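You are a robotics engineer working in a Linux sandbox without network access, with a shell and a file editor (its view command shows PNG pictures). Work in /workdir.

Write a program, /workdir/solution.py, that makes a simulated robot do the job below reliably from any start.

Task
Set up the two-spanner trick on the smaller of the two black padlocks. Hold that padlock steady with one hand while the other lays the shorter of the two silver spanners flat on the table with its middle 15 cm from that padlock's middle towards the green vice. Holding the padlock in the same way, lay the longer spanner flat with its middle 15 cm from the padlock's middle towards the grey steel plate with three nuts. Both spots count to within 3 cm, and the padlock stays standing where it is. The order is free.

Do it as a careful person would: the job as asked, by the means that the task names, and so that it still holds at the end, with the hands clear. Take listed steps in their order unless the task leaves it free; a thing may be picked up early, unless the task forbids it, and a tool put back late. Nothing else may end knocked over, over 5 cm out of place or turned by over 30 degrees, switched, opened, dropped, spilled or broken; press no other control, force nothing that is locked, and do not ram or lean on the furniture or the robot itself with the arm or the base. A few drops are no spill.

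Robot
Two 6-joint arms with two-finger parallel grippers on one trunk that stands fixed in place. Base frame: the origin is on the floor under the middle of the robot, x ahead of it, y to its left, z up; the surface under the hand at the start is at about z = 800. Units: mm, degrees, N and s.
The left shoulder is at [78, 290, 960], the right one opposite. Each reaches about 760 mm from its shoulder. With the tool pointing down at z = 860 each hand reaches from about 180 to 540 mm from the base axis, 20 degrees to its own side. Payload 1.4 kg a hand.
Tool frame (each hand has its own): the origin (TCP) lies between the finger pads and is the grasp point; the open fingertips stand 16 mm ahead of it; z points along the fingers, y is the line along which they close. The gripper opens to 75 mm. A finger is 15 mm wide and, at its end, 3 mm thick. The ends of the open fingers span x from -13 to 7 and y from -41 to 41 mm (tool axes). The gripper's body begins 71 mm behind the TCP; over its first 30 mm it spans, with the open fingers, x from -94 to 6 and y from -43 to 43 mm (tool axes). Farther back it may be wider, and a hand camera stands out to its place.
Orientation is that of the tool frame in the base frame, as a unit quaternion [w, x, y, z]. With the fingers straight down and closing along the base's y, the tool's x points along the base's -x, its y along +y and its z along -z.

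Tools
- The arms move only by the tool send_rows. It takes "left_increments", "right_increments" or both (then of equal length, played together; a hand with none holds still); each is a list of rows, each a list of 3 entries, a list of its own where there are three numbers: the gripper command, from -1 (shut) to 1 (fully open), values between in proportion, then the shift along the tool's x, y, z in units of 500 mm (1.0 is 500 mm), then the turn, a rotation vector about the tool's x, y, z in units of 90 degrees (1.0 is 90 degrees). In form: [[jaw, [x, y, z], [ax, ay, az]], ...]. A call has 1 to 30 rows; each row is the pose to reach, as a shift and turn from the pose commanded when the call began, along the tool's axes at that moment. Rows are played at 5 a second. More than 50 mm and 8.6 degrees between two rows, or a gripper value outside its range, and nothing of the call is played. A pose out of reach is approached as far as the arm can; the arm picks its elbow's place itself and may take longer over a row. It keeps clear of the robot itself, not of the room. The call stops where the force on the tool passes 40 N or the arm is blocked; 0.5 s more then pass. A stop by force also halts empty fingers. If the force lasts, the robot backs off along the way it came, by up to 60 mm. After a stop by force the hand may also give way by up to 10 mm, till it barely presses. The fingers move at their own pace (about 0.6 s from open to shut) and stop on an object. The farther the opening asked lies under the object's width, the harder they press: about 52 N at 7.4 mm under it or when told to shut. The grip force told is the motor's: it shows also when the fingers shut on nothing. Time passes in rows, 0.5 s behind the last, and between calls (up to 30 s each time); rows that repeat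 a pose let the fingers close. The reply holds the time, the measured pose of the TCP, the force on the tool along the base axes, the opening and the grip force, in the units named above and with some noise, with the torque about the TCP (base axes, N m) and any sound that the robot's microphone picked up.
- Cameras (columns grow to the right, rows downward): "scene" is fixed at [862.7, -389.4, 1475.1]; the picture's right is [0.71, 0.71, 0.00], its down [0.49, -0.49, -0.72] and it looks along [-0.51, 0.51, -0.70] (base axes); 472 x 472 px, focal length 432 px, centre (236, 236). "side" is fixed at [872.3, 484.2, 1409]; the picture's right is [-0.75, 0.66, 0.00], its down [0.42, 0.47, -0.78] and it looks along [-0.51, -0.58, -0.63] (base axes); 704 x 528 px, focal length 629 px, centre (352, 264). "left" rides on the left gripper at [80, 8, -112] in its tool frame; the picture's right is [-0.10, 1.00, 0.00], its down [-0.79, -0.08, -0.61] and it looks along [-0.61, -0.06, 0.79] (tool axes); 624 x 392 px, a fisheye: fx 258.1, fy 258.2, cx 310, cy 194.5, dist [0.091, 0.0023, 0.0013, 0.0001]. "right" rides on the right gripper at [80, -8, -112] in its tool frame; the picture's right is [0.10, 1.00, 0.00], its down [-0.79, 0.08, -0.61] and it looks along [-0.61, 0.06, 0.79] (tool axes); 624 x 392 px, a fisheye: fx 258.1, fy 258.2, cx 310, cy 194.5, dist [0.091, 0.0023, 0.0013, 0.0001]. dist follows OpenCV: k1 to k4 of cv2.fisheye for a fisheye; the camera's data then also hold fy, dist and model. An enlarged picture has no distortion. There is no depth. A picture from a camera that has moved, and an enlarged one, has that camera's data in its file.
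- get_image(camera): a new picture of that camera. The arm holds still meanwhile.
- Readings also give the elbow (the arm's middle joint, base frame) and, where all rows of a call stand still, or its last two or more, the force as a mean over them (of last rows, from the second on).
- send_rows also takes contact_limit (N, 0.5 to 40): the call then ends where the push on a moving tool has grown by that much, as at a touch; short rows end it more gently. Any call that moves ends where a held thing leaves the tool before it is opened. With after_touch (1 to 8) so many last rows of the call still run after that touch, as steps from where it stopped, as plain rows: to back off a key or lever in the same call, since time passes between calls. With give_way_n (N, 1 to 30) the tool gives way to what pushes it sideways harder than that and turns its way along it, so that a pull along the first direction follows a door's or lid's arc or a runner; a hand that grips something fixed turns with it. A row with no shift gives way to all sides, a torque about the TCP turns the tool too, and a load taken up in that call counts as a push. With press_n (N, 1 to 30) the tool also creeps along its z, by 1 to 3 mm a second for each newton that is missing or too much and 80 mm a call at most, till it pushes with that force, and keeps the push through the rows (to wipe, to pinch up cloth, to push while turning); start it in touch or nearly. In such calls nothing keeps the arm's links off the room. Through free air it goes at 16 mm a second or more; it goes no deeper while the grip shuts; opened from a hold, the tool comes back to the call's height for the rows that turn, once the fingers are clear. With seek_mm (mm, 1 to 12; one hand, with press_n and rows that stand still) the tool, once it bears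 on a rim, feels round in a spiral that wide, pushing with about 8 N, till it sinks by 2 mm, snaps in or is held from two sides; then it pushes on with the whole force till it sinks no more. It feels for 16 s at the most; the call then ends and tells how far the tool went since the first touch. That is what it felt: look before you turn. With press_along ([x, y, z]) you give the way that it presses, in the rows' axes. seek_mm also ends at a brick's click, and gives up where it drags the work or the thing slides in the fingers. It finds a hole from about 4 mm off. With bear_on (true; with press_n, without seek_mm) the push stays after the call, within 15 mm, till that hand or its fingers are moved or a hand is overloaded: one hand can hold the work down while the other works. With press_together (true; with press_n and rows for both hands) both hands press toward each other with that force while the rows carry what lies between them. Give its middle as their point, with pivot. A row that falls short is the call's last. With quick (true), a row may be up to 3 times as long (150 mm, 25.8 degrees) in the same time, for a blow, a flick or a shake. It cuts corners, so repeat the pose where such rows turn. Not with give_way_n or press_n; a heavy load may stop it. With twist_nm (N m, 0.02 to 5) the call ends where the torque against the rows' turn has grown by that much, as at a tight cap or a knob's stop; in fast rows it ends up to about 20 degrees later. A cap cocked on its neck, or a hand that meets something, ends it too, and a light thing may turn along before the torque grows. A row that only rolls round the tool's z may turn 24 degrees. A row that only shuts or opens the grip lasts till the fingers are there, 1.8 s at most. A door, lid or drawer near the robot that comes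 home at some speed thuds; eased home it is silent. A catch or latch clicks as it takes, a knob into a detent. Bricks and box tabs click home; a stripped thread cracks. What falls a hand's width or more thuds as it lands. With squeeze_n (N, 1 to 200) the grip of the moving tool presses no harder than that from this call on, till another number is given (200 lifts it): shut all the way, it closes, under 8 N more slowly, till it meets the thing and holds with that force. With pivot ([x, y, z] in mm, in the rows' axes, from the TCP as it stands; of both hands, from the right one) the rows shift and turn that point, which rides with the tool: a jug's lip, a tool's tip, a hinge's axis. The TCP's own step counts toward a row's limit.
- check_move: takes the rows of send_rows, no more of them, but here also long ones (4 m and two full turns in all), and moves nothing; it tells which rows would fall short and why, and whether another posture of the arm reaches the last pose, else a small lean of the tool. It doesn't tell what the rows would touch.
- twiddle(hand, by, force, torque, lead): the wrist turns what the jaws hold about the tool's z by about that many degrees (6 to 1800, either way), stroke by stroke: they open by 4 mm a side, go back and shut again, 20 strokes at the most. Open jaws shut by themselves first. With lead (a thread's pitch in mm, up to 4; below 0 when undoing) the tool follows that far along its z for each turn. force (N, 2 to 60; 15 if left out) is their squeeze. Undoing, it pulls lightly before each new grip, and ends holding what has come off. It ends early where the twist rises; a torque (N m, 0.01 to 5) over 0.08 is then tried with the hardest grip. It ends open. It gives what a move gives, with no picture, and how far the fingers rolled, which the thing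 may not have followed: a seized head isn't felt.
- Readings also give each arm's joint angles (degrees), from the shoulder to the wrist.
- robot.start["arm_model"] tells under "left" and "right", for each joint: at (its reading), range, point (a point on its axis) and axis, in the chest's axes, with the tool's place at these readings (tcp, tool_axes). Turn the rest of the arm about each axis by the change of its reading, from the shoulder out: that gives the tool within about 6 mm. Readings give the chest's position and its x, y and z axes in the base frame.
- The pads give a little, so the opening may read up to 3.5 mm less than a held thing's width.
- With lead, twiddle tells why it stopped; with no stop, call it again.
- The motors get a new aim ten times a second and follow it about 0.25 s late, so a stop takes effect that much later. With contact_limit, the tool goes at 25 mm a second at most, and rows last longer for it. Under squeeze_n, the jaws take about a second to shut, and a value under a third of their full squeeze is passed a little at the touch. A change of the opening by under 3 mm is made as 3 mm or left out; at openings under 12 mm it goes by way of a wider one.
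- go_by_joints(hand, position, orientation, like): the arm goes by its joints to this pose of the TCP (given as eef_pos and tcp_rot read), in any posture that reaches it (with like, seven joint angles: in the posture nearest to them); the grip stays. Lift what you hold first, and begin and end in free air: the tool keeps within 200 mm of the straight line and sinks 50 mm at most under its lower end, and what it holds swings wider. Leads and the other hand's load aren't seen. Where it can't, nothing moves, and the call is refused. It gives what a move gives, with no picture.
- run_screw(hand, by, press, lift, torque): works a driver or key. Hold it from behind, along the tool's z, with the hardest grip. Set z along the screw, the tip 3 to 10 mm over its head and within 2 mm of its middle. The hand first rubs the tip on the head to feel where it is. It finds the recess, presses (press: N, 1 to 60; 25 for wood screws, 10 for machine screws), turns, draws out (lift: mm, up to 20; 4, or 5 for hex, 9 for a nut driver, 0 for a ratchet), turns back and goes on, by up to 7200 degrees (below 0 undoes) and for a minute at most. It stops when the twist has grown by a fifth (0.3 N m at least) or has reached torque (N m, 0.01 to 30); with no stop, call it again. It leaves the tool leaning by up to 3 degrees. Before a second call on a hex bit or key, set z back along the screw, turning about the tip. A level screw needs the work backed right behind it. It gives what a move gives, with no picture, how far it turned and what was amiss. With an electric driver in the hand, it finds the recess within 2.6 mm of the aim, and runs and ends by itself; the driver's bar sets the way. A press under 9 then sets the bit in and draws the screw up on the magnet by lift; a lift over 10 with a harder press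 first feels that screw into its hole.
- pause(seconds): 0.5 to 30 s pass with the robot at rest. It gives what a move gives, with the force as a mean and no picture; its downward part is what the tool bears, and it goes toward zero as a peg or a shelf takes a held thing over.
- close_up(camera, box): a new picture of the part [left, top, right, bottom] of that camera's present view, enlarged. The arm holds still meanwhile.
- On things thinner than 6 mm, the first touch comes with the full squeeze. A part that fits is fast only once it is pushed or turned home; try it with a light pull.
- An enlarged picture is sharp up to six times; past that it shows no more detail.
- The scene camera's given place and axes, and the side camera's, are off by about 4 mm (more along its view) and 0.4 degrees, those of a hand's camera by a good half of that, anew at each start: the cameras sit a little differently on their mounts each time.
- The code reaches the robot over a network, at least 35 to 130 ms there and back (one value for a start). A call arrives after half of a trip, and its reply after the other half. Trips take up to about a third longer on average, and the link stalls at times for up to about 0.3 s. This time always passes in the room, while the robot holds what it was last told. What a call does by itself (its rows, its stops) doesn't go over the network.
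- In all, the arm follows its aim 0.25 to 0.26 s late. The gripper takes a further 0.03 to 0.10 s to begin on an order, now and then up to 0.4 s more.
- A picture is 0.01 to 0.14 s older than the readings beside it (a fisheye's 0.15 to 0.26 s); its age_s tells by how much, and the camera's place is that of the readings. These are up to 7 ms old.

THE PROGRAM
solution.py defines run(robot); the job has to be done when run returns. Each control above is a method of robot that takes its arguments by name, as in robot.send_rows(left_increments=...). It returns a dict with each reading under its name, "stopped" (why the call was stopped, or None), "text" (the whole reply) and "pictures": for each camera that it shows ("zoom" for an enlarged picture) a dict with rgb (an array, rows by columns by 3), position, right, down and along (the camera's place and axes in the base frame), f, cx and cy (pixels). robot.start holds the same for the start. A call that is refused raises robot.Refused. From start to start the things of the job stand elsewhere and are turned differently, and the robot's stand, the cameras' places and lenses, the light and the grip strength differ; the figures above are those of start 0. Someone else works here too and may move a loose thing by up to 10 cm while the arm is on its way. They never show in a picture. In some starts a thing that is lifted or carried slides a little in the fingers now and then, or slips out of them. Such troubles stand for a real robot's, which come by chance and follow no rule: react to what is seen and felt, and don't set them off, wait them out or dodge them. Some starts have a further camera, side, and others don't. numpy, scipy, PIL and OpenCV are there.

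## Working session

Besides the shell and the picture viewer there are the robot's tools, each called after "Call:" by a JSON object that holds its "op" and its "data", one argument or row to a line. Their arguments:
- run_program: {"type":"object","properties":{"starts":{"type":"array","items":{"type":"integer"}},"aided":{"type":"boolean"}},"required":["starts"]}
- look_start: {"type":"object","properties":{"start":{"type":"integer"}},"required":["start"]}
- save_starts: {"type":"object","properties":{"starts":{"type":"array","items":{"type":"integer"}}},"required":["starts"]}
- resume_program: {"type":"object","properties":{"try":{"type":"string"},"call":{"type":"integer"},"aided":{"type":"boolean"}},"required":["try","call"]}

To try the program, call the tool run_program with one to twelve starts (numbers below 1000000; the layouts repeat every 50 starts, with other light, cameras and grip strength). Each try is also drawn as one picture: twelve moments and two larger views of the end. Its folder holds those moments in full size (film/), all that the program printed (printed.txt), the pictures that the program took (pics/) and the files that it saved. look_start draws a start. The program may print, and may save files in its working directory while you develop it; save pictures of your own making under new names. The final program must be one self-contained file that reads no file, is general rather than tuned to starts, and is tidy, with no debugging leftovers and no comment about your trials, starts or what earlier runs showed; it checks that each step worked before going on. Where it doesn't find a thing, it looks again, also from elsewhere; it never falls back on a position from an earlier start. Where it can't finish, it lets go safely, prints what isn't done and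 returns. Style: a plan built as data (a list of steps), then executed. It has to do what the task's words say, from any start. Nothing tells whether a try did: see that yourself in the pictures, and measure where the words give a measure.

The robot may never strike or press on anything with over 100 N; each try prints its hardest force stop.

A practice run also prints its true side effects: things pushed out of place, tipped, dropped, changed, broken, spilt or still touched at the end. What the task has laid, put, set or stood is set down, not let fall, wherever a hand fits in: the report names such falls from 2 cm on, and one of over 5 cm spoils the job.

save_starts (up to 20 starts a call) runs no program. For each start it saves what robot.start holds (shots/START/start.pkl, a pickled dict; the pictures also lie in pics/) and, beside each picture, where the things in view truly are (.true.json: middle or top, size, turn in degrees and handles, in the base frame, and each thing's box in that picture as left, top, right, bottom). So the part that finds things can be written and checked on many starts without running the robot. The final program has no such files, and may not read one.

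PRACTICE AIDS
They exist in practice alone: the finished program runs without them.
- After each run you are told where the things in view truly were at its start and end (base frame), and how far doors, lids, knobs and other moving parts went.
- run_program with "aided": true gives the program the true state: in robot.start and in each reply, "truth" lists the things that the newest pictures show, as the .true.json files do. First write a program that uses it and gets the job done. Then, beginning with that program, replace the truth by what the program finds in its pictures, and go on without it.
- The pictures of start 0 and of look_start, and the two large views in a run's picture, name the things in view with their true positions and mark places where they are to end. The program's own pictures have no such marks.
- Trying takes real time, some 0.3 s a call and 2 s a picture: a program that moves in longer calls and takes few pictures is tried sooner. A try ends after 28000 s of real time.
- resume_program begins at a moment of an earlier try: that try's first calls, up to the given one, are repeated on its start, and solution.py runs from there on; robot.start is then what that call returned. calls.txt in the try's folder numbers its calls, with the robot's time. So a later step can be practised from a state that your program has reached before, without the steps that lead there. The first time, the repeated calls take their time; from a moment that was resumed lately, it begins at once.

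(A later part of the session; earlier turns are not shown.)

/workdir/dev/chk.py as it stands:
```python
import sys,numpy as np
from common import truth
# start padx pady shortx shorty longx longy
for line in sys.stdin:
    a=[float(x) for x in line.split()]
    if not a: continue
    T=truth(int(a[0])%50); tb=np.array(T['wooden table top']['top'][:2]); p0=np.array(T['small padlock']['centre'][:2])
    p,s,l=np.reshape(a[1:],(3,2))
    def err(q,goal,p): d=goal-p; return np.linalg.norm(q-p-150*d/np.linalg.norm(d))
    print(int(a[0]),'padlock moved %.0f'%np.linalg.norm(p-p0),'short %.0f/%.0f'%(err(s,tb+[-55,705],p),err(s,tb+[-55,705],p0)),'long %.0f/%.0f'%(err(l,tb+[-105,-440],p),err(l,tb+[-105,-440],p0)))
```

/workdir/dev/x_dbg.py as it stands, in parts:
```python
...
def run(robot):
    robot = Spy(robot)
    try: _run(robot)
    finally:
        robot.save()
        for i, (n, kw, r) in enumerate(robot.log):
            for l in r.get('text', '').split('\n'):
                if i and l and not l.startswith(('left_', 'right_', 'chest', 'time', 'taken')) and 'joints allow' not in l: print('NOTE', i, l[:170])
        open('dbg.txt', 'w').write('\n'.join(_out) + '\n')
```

Call:
{"op": "run_program", "data": {
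  "starts": [107,108,112,121,131,105,116,117,119,102,106,134]
}}

```text
start 107: the program ran to its end; ended at 344 s after 204 calls; force stops 1, the hardest at 40 N; side effects: none; picture: runs/014_start107/film.png
truly, at the start (base frame, mm): small padlock middle [576.0, -208.0, 816.0], turned -90.0 degrees; seventeen millimetre spanner middle [345.0, 8.0, 803.0], turned -90.0 degrees; wooden table top top [725.0, -150.0, 800.0], turned -90.0 degrees; nineteen millimetre spanner middle [467.0, -414.0, 804.0], turned -90.0 degrees; small padlock shackle middle [576.0, -207.0, 844.0], slid to 0.1 (shut 0.0, open 8.0); large lock nut middle [620.0, -505.0, 813.0], turned -90.0 degrees
truly, at the end (base frame, mm): small padlock middle [571.0, -210.0, 816.0], turned -88.0 degrees; seventeen millimetre spanner middle [592.0, -65.0, 803.0], turned -34.0 degrees; wooden table top top [725.0, -150.0, 800.0], turned -90.0 degrees; nineteen millimetre spanner middle [589.0, -359.0, 804.0], turned -44.0 degrees; small padlock shackle middle [571.0, -210.0, 844.0], slid to 0.1 (shut 0.0, open 8.0); large lock nut middle [620.0, -505.0, 813.0], turned -90.0 degrees
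truly, parts that move: small padlock shackle slides from 0 (shut) to 8 (open) mm: 0.1 at the start, 0.1 to 0.1 on the way, 0.1 at the end; blue padlock shackle slides from 0 (shut) to 9 (open) mm: 0.1 at the start, 0.1 to 0.1 on the way, 0.1 at the end; big padlock shackle slides from 0 (shut) to 11 (open) mm: 0.1 at the start, 0.1 to 0.1 on the way, 0.1 at the end
Setback: the left arm was stopped: stopped in row 2 (left hand): the force on the tool passed its limit at 40 N (the readings are from after
Both spanners lie on their spots.

start 108: the program ran to its end; ended at 297 s after 159 calls; force stops 0; side effects: none; picture: runs/014_start108/film.png
truly, at the start (base frame, mm): small padlock middle [458.0, -288.0, 816.0], turned -90.0 degrees; seventeen millimetre spanner middle [367.0, -85.0, 803.0], turned -90.0 degrees; wooden table top top [675.0, -150.0, 800.0], turned -90.0 degrees; nineteen millimetre spanner middle [318.0, -475.0, 804.0], turned -90.0 degrees; small padlock shackle middle [458.0, -287.0, 844.0], slid to 0.1 (shut 0.0, open 8.0); blue padlock shackle middle [632.0, 229.0, 809.0], slid to 0.1 (shut 0.0, open 9.0); blue padlock middle [662.0, 242.0, 809.0], turned -65.0 degrees; large lock nut middle [570.0, -505.0, 813.0], turned -90.0 degrees
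truly, at the end (base frame, mm): small padlock middle [458.0, -292.0, 816.0], turned -97.0 degrees; seventeen millimetre spanner middle [485.0, -141.0, 803.0], turned -53.0 degrees; wooden table top top [675.0, -150.0, 800.0], turned -90.0 degrees; nineteen millimetre spanner middle [513.0, -430.0, 804.0], turned -2.0 degrees; small padlock shackle middle [458.0, -291.0, 844.0], slid to 0.1 (shut 0.0, open 8.0); large lock nut middle [570.0, -505.0, 813.0], turned -90.0 degrees; blue padlock shackle middle [632.0, 229.0, 809.0], slid to 0.1 (shut 0.0, open 9.0); blue padlock middle [662.0, 242.0, 809.0], turned -65.0 degrees; small lock nut middle [570.0, -590.0, 812.0], turned -90.0 degrees
truly, parts that move: small padlock shackle slides from 0 (shut) to 8 (open) mm: 0.1 at the start, 0.1 to 0.1 on the way, 0.1 at the end; blue padlock shackle slides from 0 (shut) to 9 (open) mm: 0.1 at the start, 0.1 to 0.1 on the way, 0.1 at the end; vice jaw slides from 0 (shut) to 80 (open) mm: -0 at the start, -0 to -0 on the way, -0 at the end; big padlock shackle slides from 0 (shut) to 11 (open) mm: 0.1 at the start, 0.1 to 0.1 on the way, 0.1 at the end
Setback: the long spanner isn't where it was
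Both spanners lie on their spots.

start 112: the program ran to its end; ended at 282 s after 162 calls; force stops 0; side effects: none; picture: runs/014_start112/film.png
truly, at the start (base frame, mm): small padlock middle [553.0, -273.0, 816.0], turned -90.0 degrees; seventeen millimetre spanner middle [425.0, 204.0, 803.0], turned -90.0 degrees; wooden table top top [675.0, -150.0, 800.0], turned -90.0 degrees; nineteen millimetre spanner middle [436.0, -283.0, 804.0], turned -90.0 degrees; small padlock shackle middle [553.0, -272.0, 844.0], slid to 0.1 (shut 0.0, open 8.0); large lock nut middle [570.0, -505.0, 813.0], turned -90.0 degrees
truly, at the end (base frame, mm): small padlock middle [553.0, -272.0, 816.0], turned -90.0 degrees; seventeen millimetre spanner middle [566.0, -129.0, 803.0], turned -41.0 degrees; wooden table top top [675.0, -150.0, 800.0], turned -90.0 degrees; nineteen millimetre spanner middle [559.0, -422.0, 804.0], turned -146.0 degrees; small padlock shackle middle [553.0, -271.0, 844.0], slid to 0.1 (shut 0.0, open 8.0); large lock nut middle [570.0, -505.0, 813.0], turned -90.0 degrees; blue padlock shackle middle [632.0, 229.0, 809.0], slid to 0.1 (shut 0.0, open 9.0); blue padlock middle [662.0, 242.0, 809.0], turned -65.0 degrees; small lock nut middle [570.0, -590.0, 812.0], turned -90.0 degrees
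truly, parts that move: small padlock shackle slides from 0 (shut) to 8 (open) mm: 0.1 at the start, 0.1 to 0.1 on the way, 0.1 at the end; blue padlock shackle slides from 0 (shut) to 9 (open) mm: 0.1 at the start, 0.1 to 0.1 on the way, 0.1 at the end; vice jaw slides from 0 (shut) to 80 (open) mm: -0 at the start, -0 to -0 on the way, -0 at the end; big padlock shackle slides from 0 (shut) to 11 (open) mm: 0.1 at the start, 0.1 to 0.1 on the way, 0.1 at the end
Both spanners lie on their spots.

start 121: the program ran to its end; ended at 315 s after 186 calls; force stops 0; side effects: none; picture: runs/014_start121/film.png
truly, at the start (base frame, mm): small padlock middle [659.0, -4.0, 816.0], turned -90.0 degrees; seventeen millimetre spanner middle [497.0, 310.0, 803.0], turned -90.0 degrees; wooden table top top [725.0, -100.0, 800.0], turned -90.0 degrees; nineteen millimetre spanner middle [615.0, -106.0, 804.0], turned -90.0 degrees; small padlock shackle middle [659.0, -3.0, 844.0], slid to 0.1 (shut 0.0, open 8.0); blue padlock shackle middle [682.0, 279.0, 809.0], slid to 0.1 (shut 0.0, open 9.0)
truly, at the end (base frame, mm): small padlock middle [657.0, -6.0, 816.0], turned -90.0 degrees; seventeen millimetre spanner middle [675.0, 142.0, 803.0], turned -29.0 degrees; wooden table top top [725.0, -100.0, 800.0], turned -90.0 degrees; nineteen millimetre spanner middle [654.0, -157.0, 804.0], turned -124.0 degrees; large lock nut middle [620.0, -455.0, 813.0], turned -90.0 degrees; blue padlock shackle middle [682.0, 279.0, 809.0], slid to 0.1 (shut 0.0, open 9.0)
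truly, parts that move: small padlock shackle slides from 0 (shut) to 8 (open) mm: 0.1 at the start, 0.1 to 0.1 on the way, 0.1 at the end; blue padlock shackle slides from 0 (shut) to 9 (open) mm: 0.1 at the start, 0.1 to 0.1 on the way, 0.1 at the end; big padlock shackle slides from 0 (shut) to 11 (open) mm: 0.1 at the start, 0.1 to 0.1 on the way, 0.1 at the end; vice jaw slides from 0 (shut) to 80 (open) mm: -0 at the start, -0 to -0 on the way, -0 at the end; green padlock shackle slides from 0 (shut) to 8 (open) mm: 0.1 at the start, 0.1 to 0.1 on the way, 0.1 at the end; hasp turns from 0 (shut) to 175 (open) degrees: 0 at the start, 0 to 0 on the way, 0 at the end
Setback: the spanner slipped out of the left hand
Setback: the spanner slipped out of the left hand
Both spanners lie on their spots.

start 131: the program ran to its end; ended at 253 s after 137 calls; force stops 0; side effects: none; picture: runs/014_start131/film.png
truly, at the start (base frame, mm): small padlock middle [701.0, 14.0, 816.0], turned -90.0 degrees; seventeen millimetre spanner middle [453.0, 205.0, 803.0], turned -90.0 degrees; wooden table top top [725.0, -100.0, 800.0], turned -90.0 degrees; nineteen millimetre spanner middle [492.0, -96.0, 804.0], turned -90.0 degrees; small padlock shackle middle [701.0, 15.0, 844.0], slid to 0.1 (shut 0.0, open 8.0); blue padlock shackle middle [682.0, 279.0, 809.0], slid to 0.1 (shut 0.0, open 9.0)
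truly, at the end (base frame, mm): small padlock middle [702.0, 17.0, 816.0], turned -90.0 degrees; seventeen millimetre spanner middle [699.0, 158.0, 803.0], turned -16.0 degrees; wooden table top top [725.0, -100.0, 800.0], turned -90.0 degrees; nineteen millimetre spanner middle [682.0, -130.0, 804.0], turned -161.0 degrees; large lock nut middle [620.0, -455.0, 813.0], turned -90.0 degrees; blue padlock shackle middle [682.0, 279.0, 809.0], slid to 0.1 (shut 0.0, open 9.0)
truly, parts that move: small padlock shackle slides from 0 (shut) to 8 (open) mm: 0.1 at the start, 0.1 to 0.1 on the way, 0.1 at the end; blue padlock shackle slides from 0 (shut) to 9 (open) mm: 0.1 at the start, 0.1 to 0.1 on the way, 0.1 at the end; big padlock shackle slides from 0 (shut) to 11 (open) mm: 0.1 at the start, 0.1 to 0.1 on the way, 0.1 at the end; green padlock shackle slides from 0 (shut) to 8 (open) mm: 0.1 at the start, 0.1 to 0.1 on the way, 0.1 at the end; hasp turns from 0 (shut) to 175 (open) degrees: 0 at the start, 0 to 0 on the way, 0 at the end
Both spanners lie on their spots.

start 105: the program ran to its end; ended at 769 s after 453 calls; force stops 0; side effects: none; picture: runs/014_start105/film.png
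truly, at the start (base frame, mm): small padlock middle [577.0, -28.0, 816.0], turned -90.0 degrees; seventeen millimetre spanner middle [533.0, 323.0, 803.0], turned -90.0 degrees; wooden table top top [675.0, -100.0, 800.0], turned -90.0 degrees; nineteen millimetre spanner middle [537.0, -109.0, 804.0], turned -90.0 degrees; small padlock shackle middle [577.0, -27.0, 844.0], slid to 0.1 (shut 0.0, open 8.0); large lock nut middle [570.0, -455.0, 813.0], turned -90.0 degrees; small lock nut middle [570.0, -540.0, 812.0], turned -90.0 degrees; wing nut middle [570.0, -625.0, 818.0], turned -90.0 degrees; blue padlock shackle middle [632.0, 279.0, 809.0], slid to 0.1 (shut 0.0, open 9.0); blue padlock middle [662.0, 292.0, 809.0], turned -65.0 degrees
truly, at the end (base frame, mm): small padlock middle [576.0, -27.0, 816.0], turned -90.0 degrees; seventeen millimetre spanner middle [586.0, 118.0, 803.0], turned -59.0 degrees; wooden table top top [675.0, -100.0, 800.0], turned -90.0 degrees; nineteen millimetre spanner middle [537.0, -109.0, 804.0], turned -90.0 degrees; large lock nut middle [570.0, -455.0, 813.0], turned -90.0 degrees; blue padlock shackle middle [632.0, 279.0, 809.0], slid to 0.1 (shut 0.0, open 9.0); small lock nut middle [570.0, -540.0, 812.0], turned -90.0 degrees; small padlock shackle middle [576.0, -27.0, 844.0], slid to 0.1 (shut 0.0, open 8.0); blue padlock middle [662.0, 292.0, 809.0], turned -65.0 degrees
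truly, parts that move: small padlock shackle slides from 0 (shut) to 8 (open) mm: 0.1 at the start, 0.1 to 0.1 on the way, 0.1 at the end; blue padlock shackle slides from 0 (shut) to 9 (open) mm: 0.1 at the start, 0.1 to 0.1 on the way, 0.1 at the end; big padlock shackle slides from 0 (shut) to 11 (open) mm: 0.1 at the start, 0.1 to 0.1 on the way, 0.1 at the end; vice jaw slides from 0 (shut) to 80 (open) mm: -0 at the start, -0 to -0 on the way, -0 at the end; green padlock shackle slides from 0 (shut) to 8 (open) mm: 0.1 at the start, 0.1 to 0.1 on the way, 0.1 at the end; hasp turns from 0 (shut) to 175 (open) degrees: 0 at the start, 0 to 0 on the way, 0 at the end
Setback: the padlock isn't where it was
Setback: the padlock isn't where it was
Setback: the padlock isn't where it was
Setback: the padlock isn't where it was
Setback: the padlock isn't where it was
Setback: the padlock isn't where it was
Setback: the padlock isn't where it was
Setback: there is no clear way to take and lay the spanner
Not done: the long spanner isn't laid on its spot

start 116: the program ran to its end; ended at 300 s after 179 calls; force stops 0; side effects: none; picture: runs/014_start116/film.png
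truly, at the start (base frame, mm): small padlock middle [440.0, 73.0, 816.0], turned -90.0 degrees; seventeen millimetre spanner middle [378.0, 137.0, 803.0], turned -90.0 degrees; wooden table top top [675.0, -150.0, 800.0], turned -90.0 degrees; nineteen millimetre spanner middle [359.0, -341.0, 804.0], turned -90.0 degrees; small padlock shackle middle [440.0, 74.0, 844.0], slid to 0.1 (shut 0.0, open 8.0); blue padlock shackle middle [632.0, 229.0, 809.0], slid to 0.1 (shut 0.0, open 9.0); blue padlock middle [662.0, 242.0, 809.0], turned -65.0 degrees; blue padlock key middle [681.0, 250.0, 809.0], turned -65.0 degrees
truly, at the end (base frame, mm): small padlock middle [441.0, 73.0, 816.0], turned -90.0 degrees; seventeen millimetre spanner middle [485.0, 215.0, 803.0], turned -108.0 degrees; wooden table top top [675.0, -150.0, 800.0], turned -90.0 degrees; nineteen millimetre spanner middle [471.0, -76.0, 804.0], turned -92.0 degrees; small padlock shackle middle [441.0, 74.0, 844.0], slid to 0.1 (shut 0.0, open 8.0); large lock nut middle [570.0, -505.0, 813.0], turned -90.0 degrees; blue padlock shackle middle [632.0, 229.0, 809.0], slid to 0.1 (shut 0.0, open 9.0); blue padlock middle [662.0, 242.0, 809.0], turned -65.0 degrees
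truly, parts that move: small padlock shackle slides from 0 (shut) to 8 (open) mm: 0.1 at the start, 0.1 to 0.1 on the way, 0.1 at the end; blue padlock shackle slides from 0 (shut) to 9 (open) mm: 0.1 at the start, 0.1 to 0.1 on the way, 0.1 at the end; vice jaw slides from 0 (shut) to 80 (open) mm: -0 at the start, -0 to -0 on the way, -0 at the end; big padlock shackle slides from 0 (shut) to 11 (open) mm: 0.1 at the start, 0.1 to 0.1 on the way, 0.1 at the end; green padlock shackle slides from 0 (shut) to 8 (open) mm: 0.1 at the start, 0.1 to 0.1 on the way, 0.1 at the end; hasp turns from 0 (shut) to 175 (open) degrees: 0 at the start, 0 to 0 on the way, 0 at the end
Setback: the box must be [left, top, right, bottom]
Both spanners lie on their spots.

start 117: the program ran to its end; ended at 304 s after 164 calls; force stops 0; side effects: none; picture: runs/014_start117/film.png
truly, at the start (base frame, mm): small padlock middle [651.0, -51.0, 816.0], turned -90.0 degrees; seventeen millimetre spanner middle [593.0, 242.0, 803.0], turned -90.0 degrees; wooden table top top [725.0, -150.0, 800.0], turned -90.0 degrees; nineteen millimetre spanner middle [579.0, -124.0, 804.0], turned -90.0 degrees
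truly, at the end (base frame, mm): small padlock middle [652.0, -50.0, 816.0], turned -90.0 degrees; seventeen millimetre spanner middle [662.0, 90.0, 803.0], turned -37.0 degrees; wooden table top top [725.0, -150.0, 800.0], turned -90.0 degrees; nineteen millimetre spanner middle [645.0, -201.0, 804.0], turned -123.0 degrees; large lock nut middle [620.0, -505.0, 813.0], turned -90.0 degrees; blue padlock shackle middle [682.0, 229.0, 809.0], slid to 0.1 (shut 0.0, open 9.0); small padlock shackle middle [652.0, -50.0, 844.0], slid to 0.1 (shut 0.0, open 8.0); blue padlock middle [712.0, 242.0, 809.0], turned -65.0 degrees
truly, parts that move: blue padlock shackle slides from 0 (shut) to 9 (open) mm: 0.1 at the start, 0.1 to 0.1 on the way, 0.1 at the end; small padlock shackle slides from 0 (shut) to 8 (open) mm: 0.1 at the start, 0.1 to 0.1 on the way, 0.1 at the end; blue padlock cylinder turns from 0 (shut) to 75 (open) degrees: -0 at the start, -0 to -0 on the way, -0 at the end; big padlock shackle slides from 0 (shut) to 11 (open) mm: 0.1 at the start, 0.1 to 0.1 on the way, 0.1 at the end; vice jaw slides from 0 (shut) to 80 (open) mm: -0 at the start, -0 to -0 on the way, -0 at the end; green padlock shackle slides from 0 (shut) to 8 (open) mm: 0.1 at the start, 0.1 to 0.1 on the way, 0.1 at the end
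Both spanners lie on their spots.

start 119: the program ran to its end; ended at 343 s after 203 calls; force stops 0; side effects: none; picture: runs/014_start119/film.png
truly, at the start (base frame, mm): small padlock middle [414.0, -109.0, 816.0], turned -90.0 degrees; seventeen millimetre spanner middle [361.0, -24.0, 803.0], turned -90.0 degrees; wooden table top top [675.0, -100.0, 800.0], turned -90.0 degrees; nineteen millimetre spanner middle [299.0, -489.0, 804.0], turned -90.0 degrees; small padlock shackle middle [414.0, -108.0, 844.0], slid to 0.1 (shut 0.0, open 8.0); large lock nut middle [570.0, -455.0, 813.0], turned -90.0 degrees; small lock nut middle [570.0, -540.0, 812.0], turned -90.0 degrees; wing nut middle [570.0, -625.0, 818.0], turned -90.0 degrees; big padlock shackle middle [713.0, -334.0, 852.0], slid to 0.1 (shut 0.0, open 11.0); big padlock middle [713.0, -335.0, 819.0], turned -82.0 degrees
truly, at the end (base frame, mm): small padlock middle [412.0, -107.0, 816.0], turned -89.0 degrees; seventeen millimetre spanner middle [450.0, 35.0, 803.0], turned -94.0 degrees; wooden table top top [675.0, -100.0, 800.0], turned -90.0 degrees; nineteen millimetre spanner middle [465.0, -248.0, 804.0], turned -18.0 degrees; small padlock shackle middle [412.0, -106.0, 844.0], slid to 0.1 (shut 0.0, open 8.0); large lock nut middle [570.0, -455.0, 813.0], turned -90.0 degrees; blue padlock shackle middle [632.0, 279.0, 809.0], slid to 0.1 (shut 0.0, open 9.0); blue padlock middle [662.0, 292.0, 809.0], turned -65.0 degrees; small lock nut middle [570.0, -540.0, 812.0], turned -90.0 degrees; blue padlock key middle [681.0, 300.0, 809.0], turned -65.0 degrees; big padlock shackle middle [713.0, -334.0, 852.0], slid to 0.1 (shut 0.0, open 11.0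)
truly, parts that move: small padlock shackle slides from 0 (shut) to 8 (open) mm: 0.1 at the start, 0.1 to 0.1 on the way, 0.1 at the end; big padlock shackle slides from 0 (shut) to 11 (open) mm: 0.1 at the start, 0.1 to 0.1 on the way, 0.1 at the end; blue padlock shackle slides from 0 (shut) to 9 (open) mm: 0.1 at the start, 0.1 to 0.1 on the way, 0.1 at the end
Setback: the spanner slipped out of the left hand
Setback: the spanner slipped out of the right hand
Both spanners lie on their spots.

start 102: the program ran to its end; ended at 291 s after 172 calls; force stops 0; side effects: none; picture: runs/014_start102/film.png
truly, at the start (base frame, mm): small padlock middle [414.0, -148.0, 816.0], turned -90.0 degrees; seventeen millimetre spanner middle [211.0, 191.0, 803.0], turned -90.0 degrees; wooden table top top [625.0, -50.0, 800.0], turned -90.0 degrees; nineteen millimetre spanner middle [306.0, -224.0, 804.0], turned -90.0 degrees; small padlock shackle middle [414.0, -147.0, 844.0], slid to 0.1 (shut 0.0, open 8.0); large lock nut middle [520.0, -405.0, 813.0], turned -90.0 degrees; big padlock shackle middle [663.0, -284.0, 852.0], slid to 0.1 (shut 0.0, open 11.0); small lock nut middle [520.0, -490.0, 812.0], turned -90.0 degrees; big padlock middle [663.0, -285.0, 819.0], turned -82.0 degrees; wing nut middle [520.0, -575.0, 818.0], turned -90.0 degrees
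truly, at the end (base frame, mm): small padlock middle [415.0, -149.0, 816.0], turned -90.0 degrees; seventeen millimetre spanner middle [438.0, -3.0, 803.0], turned -96.0 degrees; wooden table top top [625.0, -50.0, 800.0], turned -90.0 degrees; nineteen millimetre spanner middle [456.0, -294.0, 804.0], turned -144.0 degrees; small padlock shackle middle [415.0, -148.0, 844.0], slid to 0.1 (shut 0.0, open 8.0); large lock nut middle [520.0, -405.0, 813.0], turned -90.0 degrees; blue padlock shackle middle [582.0, 329.0, 809.0], slid to 0.1 (shut 0.0, open 9.0); small lock nut middle [520.0, -490.0, 812.0], turned -90.0 degrees; blue padlock middle [612.0, 342.0, 809.0], turned -65.0 degrees; blue padlock key middle [631.0, 350.0, 809.0], turned -65.0 degrees; wing nut middle [520.0, -575.0, 818.0], turned -90.0 degrees; big padlock shackle middle [663.0, -284.0, 852.0], slid to 0.1 (shut 0.0, open 11.0); big padlock middle [663.0, -285.0, 819.0], turned -82.0 degrees
truly, parts that move: small padlock shackle slides from 0 (shut) to 8 (open) mm: 0.1 at the start, 0.1 to 0.1 on the way, 0.1 at the end; big padlock shackle slides from 0 (shut) to 11 (open) mm: 0.1 at the start, 0.1 to 0.1 on the way, 0.1 at the end; blue padlock shackle slides from 0 (shut) to 9 (open) mm: 0.1 at the start, 0.1 to 0.1 on the way, 0.1 at the end
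Setback: the short spanner isn't where it was
Both spanners lie on their spots.

start 106: the program ran to its end; ended at 248 s after 150 calls; force stops 0; side effects: none; picture: runs/014_start106/film.png
truly, at the start (base frame, mm): small padlock middle [459.0, -124.0, 816.0], turned -90.0 degrees; seventeen millimetre spanner middle [466.0, 203.0, 803.0], turned -90.0 degrees; wooden table top top [675.0, -50.0, 800.0], turned -90.0 degrees; nineteen millimetre spanner middle [349.0, -157.0, 804.0], turned -90.0 degrees; small padlock shackle middle [459.0, -123.0, 844.0], slid to 0.1 (shut 0.0, open 8.0); blue padlock shackle middle [632.0, 329.0, 809.0], slid to 0.1 (shut 0.0, open 9.0); large lock nut middle [570.0, -405.0, 813.0], turned -90.0 degrees; blue padlock middle [662.0, 342.0, 809.0], turned -65.0 degrees
truly, at the end (base frame, mm): small padlock middle [459.0, -124.0, 816.0], turned -90.0 degrees; seventeen millimetre spanner middle [488.0, 23.0, 803.0], turned -92.0 degrees; wooden table top top [675.0, -50.0, 800.0], turned -90.0 degrees; nineteen millimetre spanner middle [501.0, -266.0, 804.0], turned -149.0 degrees; small padlock shackle middle [459.0, -123.0, 844.0], slid to 0.1 (shut 0.0, open 8.0); large lock nut middle [570.0, -405.0, 813.0], turned -90.0 degrees; small lock nut middle [570.0, -490.0, 812.0], turned -90.0 degrees; blue padlock shackle middle [632.0, 329.0, 809.0], slid to 0.1 (shut 0.0, open 9.0); blue padlock middle [662.0, 342.0, 809.0], turned -65.0 degrees; wing nut middle [570.0, -575.0, 818.0], turned -90.0 degrees; blue padlock key middle [681.0, 350.0, 809.0], turned -65.0 degrees; big padlock shackle middle [713.0, -284.0, 852.0], slid to 0.1 (shut 0.0, open 11.0)
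truly, parts that move: small padlock shackle slides from 0 (shut) to 8 (open) mm: 0.1 at the start, 0.1 to 0.1 on the way, 0.1 at the end; blue padlock shackle slides from 0 (shut) to 9 (open) mm: 0.1 at the start, 0.1 to 0.1 on the way, 0.1 at the end; big padlock shackle slides from 0 (shut) to 11 (open) mm: 0.1 at the start, 0.1 to 0.1 on the way, 0.1 at the end
Both spanners lie on their spots.

start 134: the program ran to its end; ended at 253 s after 145 calls; force stops 0; side effects: none; picture: runs/014_start134/film.png
truly, at the start (base frame, mm): small padlock middle [679.0, -4.0, 816.0], turned -90.0 degrees; seventeen millimetre spanner middle [526.0, 55.0, 803.0], turned -90.0 degrees; wooden table top top [725.0, -100.0, 800.0], turned -90.0 degrees; nineteen millimetre spanner middle [504.0, -215.0, 804.0], turned -90.0 degrees; small padlock shackle middle [679.0, -3.0, 844.0], slid to 0.1 (shut 0.0, open 8.0); blue padlock shackle middle [682.0, 279.0, 809.0], slid to 0.1 (shut 0.0, open 9.0)
truly, at the end (base frame, mm): small padlock middle [678.0, -2.0, 816.0], turned -90.0 degrees; seventeen millimetre spanner middle [687.0, 144.0, 803.0], turned -22.0 degrees; wooden table top top [725.0, -100.0, 800.0], turned -90.0 degrees; nineteen millimetre spanner middle [663.0, -152.0, 804.0], turned -147.0 degrees; large lock nut middle [620.0, -455.0, 813.0], turned -90.0 degrees; blue padlock shackle middle [682.0, 279.0, 809.0], slid to 0.1 (shut 0.0, open 9.0)
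truly, parts that move: small padlock shackle slides from 0 (shut) to 8 (open) mm: 0.1 at the start, 0.1 to 0.1 on the way, 0.1 at the end; blue padlock shackle slides from 0 (shut) to 9 (open) mm: 0.1 at the start, 0.1 to 0.1 on the way, 0.1 at the end; big padlock shackle slides from 0 (shut) to 11 (open) mm: 0.1 at the start, 0.1 to 0.1 on the way, 0.1 at the end; green padlock shackle slides from 0 (shut) to 8 (open) mm: 0.1 at the start, 0.1 to 0.1 on the way, 0.1 at the end; hasp turns from 0 (shut) to 175 (open) degrees: 0 at the start, 0 to 0 on the way, 0 at the end
Both spanners lie on their spots.
```

```bash
cd /workdir/dev && python3 chk.py <<'E'
107 571 -210 592 -65 589 -359
108 458 -292 485 -141 513 -430
112 553 -272 566 -129 559 -422
121 657 -6 675 142 654 -157
131 702 17 699 158 682 -130
116 441 73 485 215 471 -76
117 652 -50 662 90 645 -201
119 412 -107 450 35 465 -248
102 415 -149 438 -3 456 -294
106 459 -124 488 23 501 -266
134 678 -2 687 144 663 -152
E
cd ..; grep -v "zoom\|settle\|survey" runs/014_start105/dbg.txt | cut -c1-170 | sed -n 24,62p; grep -v "zoom\|survey" runs/014_start107/dbg.txt | grep -B12 -A6 "^Setback" | cut -c1-200;  grep NOTE runs/014_start107/dbg.txt; grep -B6 "box must" runs/014_start116/dbg.txt | cut -c1-150
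```

```text
107 padlock moved 5 short 4/6 long 1/5
108 padlock moved 4 short 4/1 long 3/3
112 padlock moved 1 short 7/6 long 2/2
121 padlock moved 3 short 15/14 long 7/7
131 padlock moved 3 short 10/8 long 2/5
116 padlock moved 1 short 8/8 long 2/3
117 padlock moved 1 short 11/11 long 2/3
119 padlock moved 3 short 5/6 long 2/2
102 padlock moved 1 short 6/5 long 4/4
106 padlock moved 0 short 1/1 long 2/2
134 padlock moved 2 short 12/10 long 1/1
[139s #77]   approach right [[579.1, -24.0, 830.8, 4.3, 32.9, -0.1]]
[144s #81]    look right False [ 1.6 -0.  -2.6] [ 4.9  1.9 -1. ] at [572.  -27.8 858.5   4.2  33.   -0.3]
[144s #81]     sight padlock 0.5 (582,-24 y-90 38x15 m0.84) [ 5.1  1.7 -0.6]
[153s #90]    look right False [ 1.6 -0.  -2.6] [ 5.1  1.7 -0.6] at [581.  -23.  834.4   4.6  33.5   0. ]
Setback: the padlock isn't where it was
[153s #90] release left [ 289.1  300.  1009.1   -0.1    4.8    0.2] gap 75.0 0.0
[153s #90] release left [ 289.1  300.  1009.1   -0.1    4.8    0.2] gap 75.0 0.0
[156s #91] release right [562.2 -33.6 901.5   4.5  33.3  -0.1] gap 75.0 0.2
[156s #91] release right [562.2 -33.6 901.5   4.5  33.3  -0.1] gap 75.0 0.2
[162s #95]    look left True [-1.   0.1 -0.3] [3.5 5.  1.7] at [ 289.7  297.6 1007.5    0.3    5.2    0. ]
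[164s #97]    look right True [ 0.6 -0.8 -3. ] [3.2 1.9 0.2] at [ 286.6 -299.3 1012.4   -0.2    6.    -0.8]
[187s #109]    look left True [-0.8  0.4 -0.8] [2.4 6.6 3.1] at [ 389.3  301.9 1061.5    4.6   24.7    0.3]
[189s #111]    look right True [ 1.6 -0.7 -2.7] [2.3 3.4 0.9] at [ 390.  -298.4 1060.9   -4.7   24.9    1.2]
[208s #121] plan ['hold:r', 'take:l', 'carry:l', 'lay:l', 'rest:l', 'release:r', 'rest:r']
[220s #125]    look right True [ 1.6 -0.  -2.6] [ 5.3  2.2 -0.7] at [565.7 -35.  901.8   4.1  33.5   0.2]
[220s #125]     sight padlock 1.3 (582,-24 y-90 38x15 m0.84) [ 5.3  2.2 -0.7]
[220s #125]   approach right [[579.2, -24.0, 830.9, 4.1, 32.4, -0.1]]
[226s #129]    look right False [ 1.6 -0.  -2.6] [ 5.3  2.2 -0.7] at [573.3 -27.5 862.6   4.2  32.8  -0.1]
[226s #129]     sight padlock 0.6 (582,-24 y-90 38x15 m0.84) [ 5.4  1.6 -0.8]
[230s #134]    look right False [ 1.6 -0.  -2.6] [ 5.4  1.6 -0.8] at [579.2 -23.2 829.7   3.9  32.4  -0. ]
Setback: the padlock isn't where it was
[230s #134] release left [ 290.5  300.  1009.5   -0.     5.4   -0.1] gap 75.0 0.0
[230s #134] release left [ 290.5  300.  1009.5   -0.     5.4   -0.1] gap 75.0 0.0
[234s #136] release right [561.  -33.4 901.9   3.9  32.5  -0. ] gap 75.0 0.0
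[234s #136] release right [561.  -33.4 901.9   3.9  32.5  -0. ] gap 75.0 0.0
[241s #140]    look left True [-0.9  0.1 -0.3] [3.5 5.  1.7] at [ 291.4  298.3 1008.1    0.5    5.8   -0.3]
[242s #142]    look right True [ 0.7 -0.8 -3. ] [3.2 2.  0.1] at [ 285.8 -298.8 1012.6   -0.3    6.1   -0.7]
[264s #153]    look left True [-0.8  0.4 -0.7] [2.4 7.5 3. ] at [ 388.5  302.7 1061.9    4.5   24.7    0.5]
[265s #155]    look right True [ 1.6 -0.7 -2.8] [2.7 2.6 1. ] at [ 390.1 -299.3 1059.8   -4.7   24.6    1. ]
[289s #168] plan ['hold:r', 'take:l', 'carry:l', 'lay:l', 'rest:l', 'release:r', 'rest:r']
[301s #172]    look right True [ 1.6 -0.  -2.6] [ 5.3  2.1 -0.8] at [565.  -33.7 901.9   4.8  33.2   0.1]
[301s #172]     sight padlock 1.3 (582,-24 y89 38x15 m0.84) [ 5.3  2.1 -0.8]
[301s #172]   approach right [[578.6, -24.1, 831.9, 3.2, 32.6, -0.1]]
[305s #175]    look right False [ 1.6 -0.  -2.6] [ 5.3  2.1 -0.8] at [570.7 -29.1 861.6   3.4  32.7  -0.4]
[305s #175]     sight padlock 0.7 (582,-24 y89 38x15 m0.84) [ 5.   1.6 -0.5]
[312s #182]    look right False [ 1.6 -0.  -2.6] [ 5.   1.6 -0.5] at [578.4 -23.9 830.9   3.2  32.4  -0.3]
Setback: the padlock isn't where it was
[312s #182] release left [ 290.2  299.7 1009.6   -0.1    4.9    0.1] gap 75.0 0.1
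[312s #182] release left [ 290.2  299.7 1009.6   -0.1    4.9    0.1] gap 75.0 0.1
      settle left [-1.1 -0.8  0.7 -0.2  0.   0. ]
[88s #49]    look left True [-0.  -2.9 -1.4] [3.9 0.6 0.6] at [337.1  41.3 885.7 -90.6  39.4   1.6]
[88s #49]     sight short spanner 1.4 (350,12 y89 176x35 m0.96) spot [596.3 -56.1]
[88s #49]   approach left [[349.7, 31.9, 817.0, -90.6, 38.4, 0.4], [580.2, -44.4, 817.0, -36.5, 38.4, 0.4]]
      settle left [ 2.2 -2.1  1.5 -0.1  0.5  0.1]
[93s #53]    look left True [-0.2 -2.8 -1.8] [ 3.9 -0.1  0.7] at [346.4  34.3 843.6 -91.1  38.9   0.4]
[93s #53]     sight short spanner 1.0 (350,12 y89 176x35 m0.93) spot [596.3 -56.1]
      settle left [-1.   0.7  1.1 -0.1  0.5 -0. ]
      settle left [-0.2  3.1 -1.6  0.1 -1.1 -0. ]
[103s #59] take left [349.6  34.1 826.6 -90.5  37.3   0.3] gap 12.8 51.3
[110s #63] carry left [581.1 -44.5 834.8 -36.4  38.1   0.1] gap 12.8 50.6
[111s #65]    look left True [ 1.1 -1.7 -2. ] [1.5 1.6 0.2] at [578.7 -42.8 834.4 -36.6  36.4   0.6]
Setback: the left arm was stopped: stopped in row 2 (left hand): the force on the tool passed its limit at 40 N (the readings are from after the stop); the commanded pose is now the measured one
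      settle left [-1.6  1.5 -1.1  0.2 -0.7 -0.2]
[120s #70] release left [566.8 -31.1 884.5 -36.2  38.5   0.9] gap 35.7 0.1
[120s #70] release left [566.8 -31.1 884.5 -36.2  38.5   0.9] gap 35.7 0.1
      settle left [-0.1 -0.4  0.6 -0.1  0.4 -0.5]
      settle right [0.6 0.3 3.6 0.1 0.6 0.1]
[130s #75] release right [ 552.2 -209.   904.6    0.4   25.1    0.3] gap 60.6 0.1
NOTE 10 4.23 times; it has an f, cx and cy of its own
NOTE 11 6.73 times; it has an f, cx and cy of its own
NOTE 12 8.22 times; it has an f, cx and cy of its own
NOTE 13 8.17 times; it has an f, cx and cy of its own
NOTE 23 8.78 times; it has an f, cx and cy of its own
NOTE 24 6.72 times; it has an f, cx and cy of its own
NOTE 66 stops so far: 1, the hardest at 40 N
NOTE 66 stopped in row 2 (left hand): the force on the tool passed its limit at 40 N (the readings are from after the stop); the commanded pose is now the measured one
NOTE 67 stops so far: 1, the hardest at 40 N
NOTE 68 stops so far: 1, the hardest at 40 N
NOTE 69 stops so far: 1, the hardest at 40 N
NOTE 70 stops so far: 1, the hardest at 40 N
NOTE 71 stops so far: 1, the hardest at 40 N
NOTE 72 stops so far: 1, the hardest at 40 N
NOTE 73 stops so far: 1, the hardest at 40 N
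NOTE 74 stops so far: 1, the hardest at 40 N
NOTE 75 stops so far: 1, the hardest at 40 N
NOTE 76 stops so far: 1, the hardest at 40 N
NOTE 77 stops so far: 1, the hardest at 40 N
NOTE 78 stops so far: 1, the hardest at 40 N
NOTE 80 stops so far: 1, the hardest at 40 N
NOTE 83 4.14 times; it has an f, cx and cy of its own
NOTE 84 7.04 times; it has an f, cx and cy of its own
NOTE 85 8.64 times; it has an f, cx and cy of its own
NOTE 86 stops so far: 1, the hardest at 40 N
NOTE 87 stops so far: 1, the hardest at 40 N
NOTE 88 stops so far: 1, the hardest at 40 N
NOTE 90 stops so far: 1, the hardest at 40 N
NOTE 91 stops so far: 1, the hardest at 40 N
NOTE 92 stops so far: 1, the hardest at 40 N
NOTE 93 stops so far: 1, the hardest at 40 N
NOTE 94 stops so far: 1, the hardest at 40 N
NOTE 95 stops so far: 1, the hardest at 40 N
NOTE 97 stops so far: 1, the hardest at 40 N
NOTE 98 stops so far: 1, the hardest at 40 N
NOTE 99 stops so far: 1, the hardest at 40 N
NOTE 101 stops so far: 1, the hardest at 40 N
NOTE 102 stops so far: 1, the hardest at 40 N
NOTE 103 stops so far: 1, the hardest at 40 N
NOTE 104 stops so far: 1, the hardest at 40 N
NOTE 105 stops so far: 1, the hardest at 40 N
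NOTE 106 stops so far: 1, the hardest at 40 N
NOTE 107 stops so far: 1, the hardest at 40 N
NOTE 108 stops so far: 1, the hardest at 40 N
NOTE 110 stops so far: 1, the hardest at 40 N
NOTE 111 stops so far: 1, the hardest at 40 N
NOTE 113 stops so far: 1, the hardest at 40 N
NOTE 114 stops so far: 1, the hardest at 40 N
NOTE 115 stops so far: 1, the hardest at 40 N
NOTE 116 stops so far: 1, the hardest at 40 N
NOTE 117 stops so far: 1, the hardest at 40 N
NOTE 118 stops so far: 1, the hardest at 40 N
NOTE 119 stops so far: 1, the hardest at 40 N
NOTE 120 stops so far: 1, the hardest at 40 N
NOTE 121 stops so far: 1, the hardest at 40 N
NOTE 122 stops so far: 1, the hardest at 40 N
NOTE 123 stops so far: 1, the hardest at 40 N
NOTE 124 stops so far: 1, the hardest at 40 N
NOTE 125 stops so far: 1, the hardest at 40 N
NOTE 127 stops so far: 1, the hardest at 40 N
NOTE 128 stops so far: 1, the hardest at 40 N
NOTE 129 stops so far: 1, the hardest at 40 N
NOTE 130 stops so far: 1, the hardest at 40 N
NOTE 131 stops so far: 1, the hardest at 40 N
NOTE 132 stops so far: 1, the hardest at 40 N
NOTE 134 stops so far: 1, the hardest at 40 N
NOTE 135 stops so far: 1, the hardest at 40 N
NOTE 136 stops so far: 1, the hardest at 40 N
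NOTE 137 stops so far: 1, the hardest at 40 N
NOTE 138 stops so far: 1, the hardest at 40 N
NOTE 139 stops so far: 1, the hardest at 40 N
NOTE 140 stops so far: 1, the hardest at 40 N
NOTE 141 stops so far: 1, the hardest at 40 N
NOTE 143 stops so far: 1, the hardest at 40 N
NOTE 146 4.19 times; it has an f, cx and cy of its own
NOTE 147 7.11 times; it has an f, cx and cy of its own
NOTE 148 8.75 times; it has an f, cx and cy of its own
NOTE 149 8.35 times; it has an f, cx and cy of its own
NOTE 150 stops so far: 1, the hardest at 40 N
NOTE 151 stops so far: 1, the hardest at 40 N
NOTE 152 stops so far: 1, the hardest at 40 N
NOTE 154 stops so far: 1, the hardest at 40 N
NOTE 155 stops so far: 1, the hardest at 40 N
NOTE 156 stops so far: 1, the hardest at 40 N
NOTE 158 stops so far: 1, the hardest at 40 N
NOTE 159 stops so far: 1, the hardest at 40 N
NOTE 161 stops so far: 1, the hardest at 40 N
NOTE 162 stops so far: 1, the hardest at 40 N
NOTE 163 stops so far: 1, the hardest at 40 N
NOTE 165 stops so far: 1, the hardest at 40 N
NOTE 166 stops so far: 1, the hardest at 40 N
NOTE 167 stops so far: 1, the hardest at 40 N
NOTE 169 stops so far: 1, the hardest at 40 N
NOTE 170 stops so far: 1, the hardest at 40 N
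NOTE 171 stops so far: 1, the hardest at 40 N
NOTE 173 stops so far: 1, the hardest at 40 N
NOTE 174 stops so far: 1, the hardest at 40 N
NOTE 175 stops so far: 1, the hardest at 40 N
NOTE 176 stops so far: 1, the hardest at 40 N
NOTE 177 stops so far: 1, the hardest at 40 N
NOTE 178 stops so far: 1, the hardest at 40 N
NOTE 179 stops so far: 1, the hardest at 40 N
NOTE 180 stops so far: 1, the hardest at 40 N
NOTE 181 stops so far: 1, the hardest at 40 N
NOTE 182 stops so far: 1, the hardest at 40 N
NOTE 184 stops so far: 1, the hardest at 40 N
NOTE 185 stops so far: 1, the hardest at 40 N
NOTE 186 stops so far: 1, the hardest at 40 N
NOTE 187 stops so far: 1, the hardest at 40 N
NOTE 188 stops so far: 1, the hardest at 40 N
NOTE 189 stops so far: 1, the hardest at 40 N
NOTE 191 stops so far: 1, the hardest at 40 N
NOTE 192 stops so far: 1, the hardest at 40 N
NOTE 193 stops so far: 1, the hardest at 40 N
NOTE 194 stops so far: 1, the hardest at 40 N
NOTE 195 stops so far: 1, the hardest at 40 N
NOTE 196 stops so far: 1, the hardest at 40 N
NOTE 197 stops so far: 1, the hardest at 40 N
NOTE 199 stops so far: 1, the hardest at 40 N
NOTE 202 4.18 times; it has an f, cx and cy of its own
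NOTE 203 7.28 times; it has an f, cx and cy of its own
NOTE 204 8.96 times; it has an f, cx and cy of its own
    zoom right [648.8 204.9] (656,225 y-54 34x13 m0.53) 33.7 (624, 624, 3)
      settle left [ 0.5  0.2  0.4 -0.1 -0.2  0. ]
      settle right [ 1.4  0.4 -0.2  0.  -0.   0.1]
[33s #21]    look left True [-0.  -1.5 -3.1] [10.7 -6.  -1.9] at [ 385.2  303.2 1065.3    4.7   24.6    0.8]
[35s #23]    look right True [ 0.7 -3.1 -2.7] [14.4 -3.6 -0.3] at [ 388.7 -301.5 1064.6   -5.1   24.7    1.5]
    zoom left [641.5 225. ] (654,242 y-87 42x16 m0.66) 41.6 (624, 624, 3)
Setback: the box must be [left, top, right, bottom]
```

```bash
cd /workdir/dev && sed -i "s/'chest', 'time', 'taken'))/'chest', 'time', 'taken', 'stops so')) and 'of its own' not in l/" x_dbg.py && cat t_pics.py t_seq.py && python3 t_pics.py 014_start105 77 81 90 134 && python3 t_seq.py 014_start107 left 58-70; grep -v "zoom\|settle\|survey\|NOTE" ../runs/014_start105/dbg.txt | cut -c1-170 | tail -12
```

```text
import pickle,sys,numpy as np,cv2
L=pickle.load(open(f'/workdir/runs/{sys.argv[1]}/log.pkl','rb'))
ims=[]
for i in map(int,sys.argv[2:]):
    p=list(L[i][2]['pictures'].values())[0]; im=np.zeros((392,624,3),np.uint8); a=p['rgb']
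    if a.shape[0]!=392: a=cv2.resize(a,(int(a.shape[1]*392/a.shape[0]),392))
    im[:,:a.shape[1]]=a; cv2.putText(im,str(i),(5,20),0,0.7,(255,255,255),2); ims.append(im)
while len(ims)%3: ims.append(0*ims[0])
cv2.imwrite('o.jpg',np.vstack([np.hstack(ims[k:k+3]) for k in range(0,len(ims),3)])[:,:,::-1])
import pickle,sys,numpy as np
from sol import *
np.set_printoptions(precision=1,suppress=True,linewidth=200)
L=pickle.load(open(f'/workdir/runs/{sys.argv[1]}/log.pkl','rb')); h=sys.argv[2]
for a in sys.argv[3:]:
  lo,hi=map(int,a.split('-'))
  for i in range(lo,hi+1):
    n,kw,r=L[i]
    if h+'_eef_pos' not in r: print(i,n); continue
    w,x,y,z=r[h+'_tcp_rot']; p=pose_of(np.array(r[h+'_eef_pos']),Rotation.from_quat([x,y,z,w]).as_matrix())
    print(i,n,{k:(len(v) if 'incr' in k else v) for k,v in kw.items() if k!='press_along'},r['time_s'],p,'F',r[h+'_force'],r[h+'_finger_gap'],r[h+'_gripper_force'],(r['stopped'] or '')[:30])
  print()
58 send_rows {'left_increments': 2} 101.6 [342.9  36.  819.9 -88.5  36.7  -3.3] F [0.4, 1.6, -4.0] 12.8 51.0 
59 send_rows {'left_increments': 3} 102.7 [345.7  34.2 825.9 -88.8  37.1  -2.5] F [0.9, -0.4, -3.9] 12.8 51.3 
60 send_rows {'left_increments': 5} 105.1 [402.3  11.7 837.7 -75.9  38.   -1.9] F [-4.3, 2.6, -0.7] 12.8 50.4 
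61 send_rows {'left_increments': 5} 106.7 [462.   -6.2 830.5 -61.9  36.5  -1.8] F [-3.9, 2.9, 0.2] 12.8 50.9 
62 send_rows {'left_increments': 5} 108.2 [519.1 -25.  830.8 -48.1  36.2  -1.8] F [-6.2, 2.5, -0.6] 12.8 50.4 
63 send_rows {'left_increments': 5} 109.8 [577.2 -44.4 834.1 -34.6  35.7  -1.4] F [-8.5, 5.7, -0.9] 12.8 50.6 
64 pause {'seconds': 0.5} 110.8 [577.2 -44.4 834.2 -34.6  35.7  -1.4] F [-8.8, 4.6, -2.4] 12.8 50.6 
65 get_image
66 send_rows {'left_increments': 2} 112.4 [579.2 -45.8 815.8 -34.7  37.2  -1.4] F [-0.5, -0.4, 1.0] 12.8 51.1 stopped in row 2 (left hand): 
67 send_rows {'left_increments': 12, 'press_n': 3} 115.3 [581.7 -47.9 815.3 -34.8  38.1  -1.3] F [4.3, -2.5, 4.2] 12.8 51.0 
68 send_rows {'left_increments': 4} 116.9 [584.5 -45.7 815.4 -34.4  38.5  -0.8] F [3.9, -2.7, 3.6] 35.7 0.0 
69 send_rows {'left_increments': 8} 119.0 [565.6 -32.4 861.2 -34.5  36.8  -0.9] F [3.5, -3.1, -1.4] 35.7 0.0 
70 send_rows {'left_increments': 4} 120.4 [565.3 -32.7 884.3 -34.3  37.8  -1. ] F [4.0, -1.9, -0.5] 35.7 0.1 

[729s #432]     sight padlock 2.7 (581,-22 y-87 38x15 m0.85) [ 7.3  8.7 -4.7]
[732s #435]    look left False [ 0.2  0.9 -1.1] [ 7.3  8.7 -4.7] at [580.2 -23.1 830.8   3.4  42.5  -0.1]
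[732s #435]     sight padlock 8.6 (581,-22 y-87 38x15 m0.85) [13.4  8.8  1.4]
[743s #443] hold left [579.7 -22.8 831.8   3.2  42.8  -0.5] gap 37.6 14.2
[752s #447]    look right True [-0.2  1.3 -2.7] [ 4.4 -3.   0.7] at [ 525.6 -141.5  887.9   88.6   35.9    2.2]
[752s #447]     sight long spanner 2.5 (544,-102 y89 206x41 m0.97) spot [ 580.  -172.4]
Setback: there is no clear way to take and lay the spanner
[752s #447] release right [ 525.6 -141.5  887.9   88.6   35.9    2.2] gap 74.6 0.0
[752s #447] release right [ 525.6 -141.5  887.9   88.6   35.9    2.2] gap 74.6 0.0
[764s #451] release left [560.8 -10.6 902.6   3.   43.1  -0.9] gap 60.6 0.1
[764s #451] release left [560.8 -10.6 902.6   3.   43.1  -0.9] gap 60.6 0.1
Not done: the long spanner isn't laid on its spot
```

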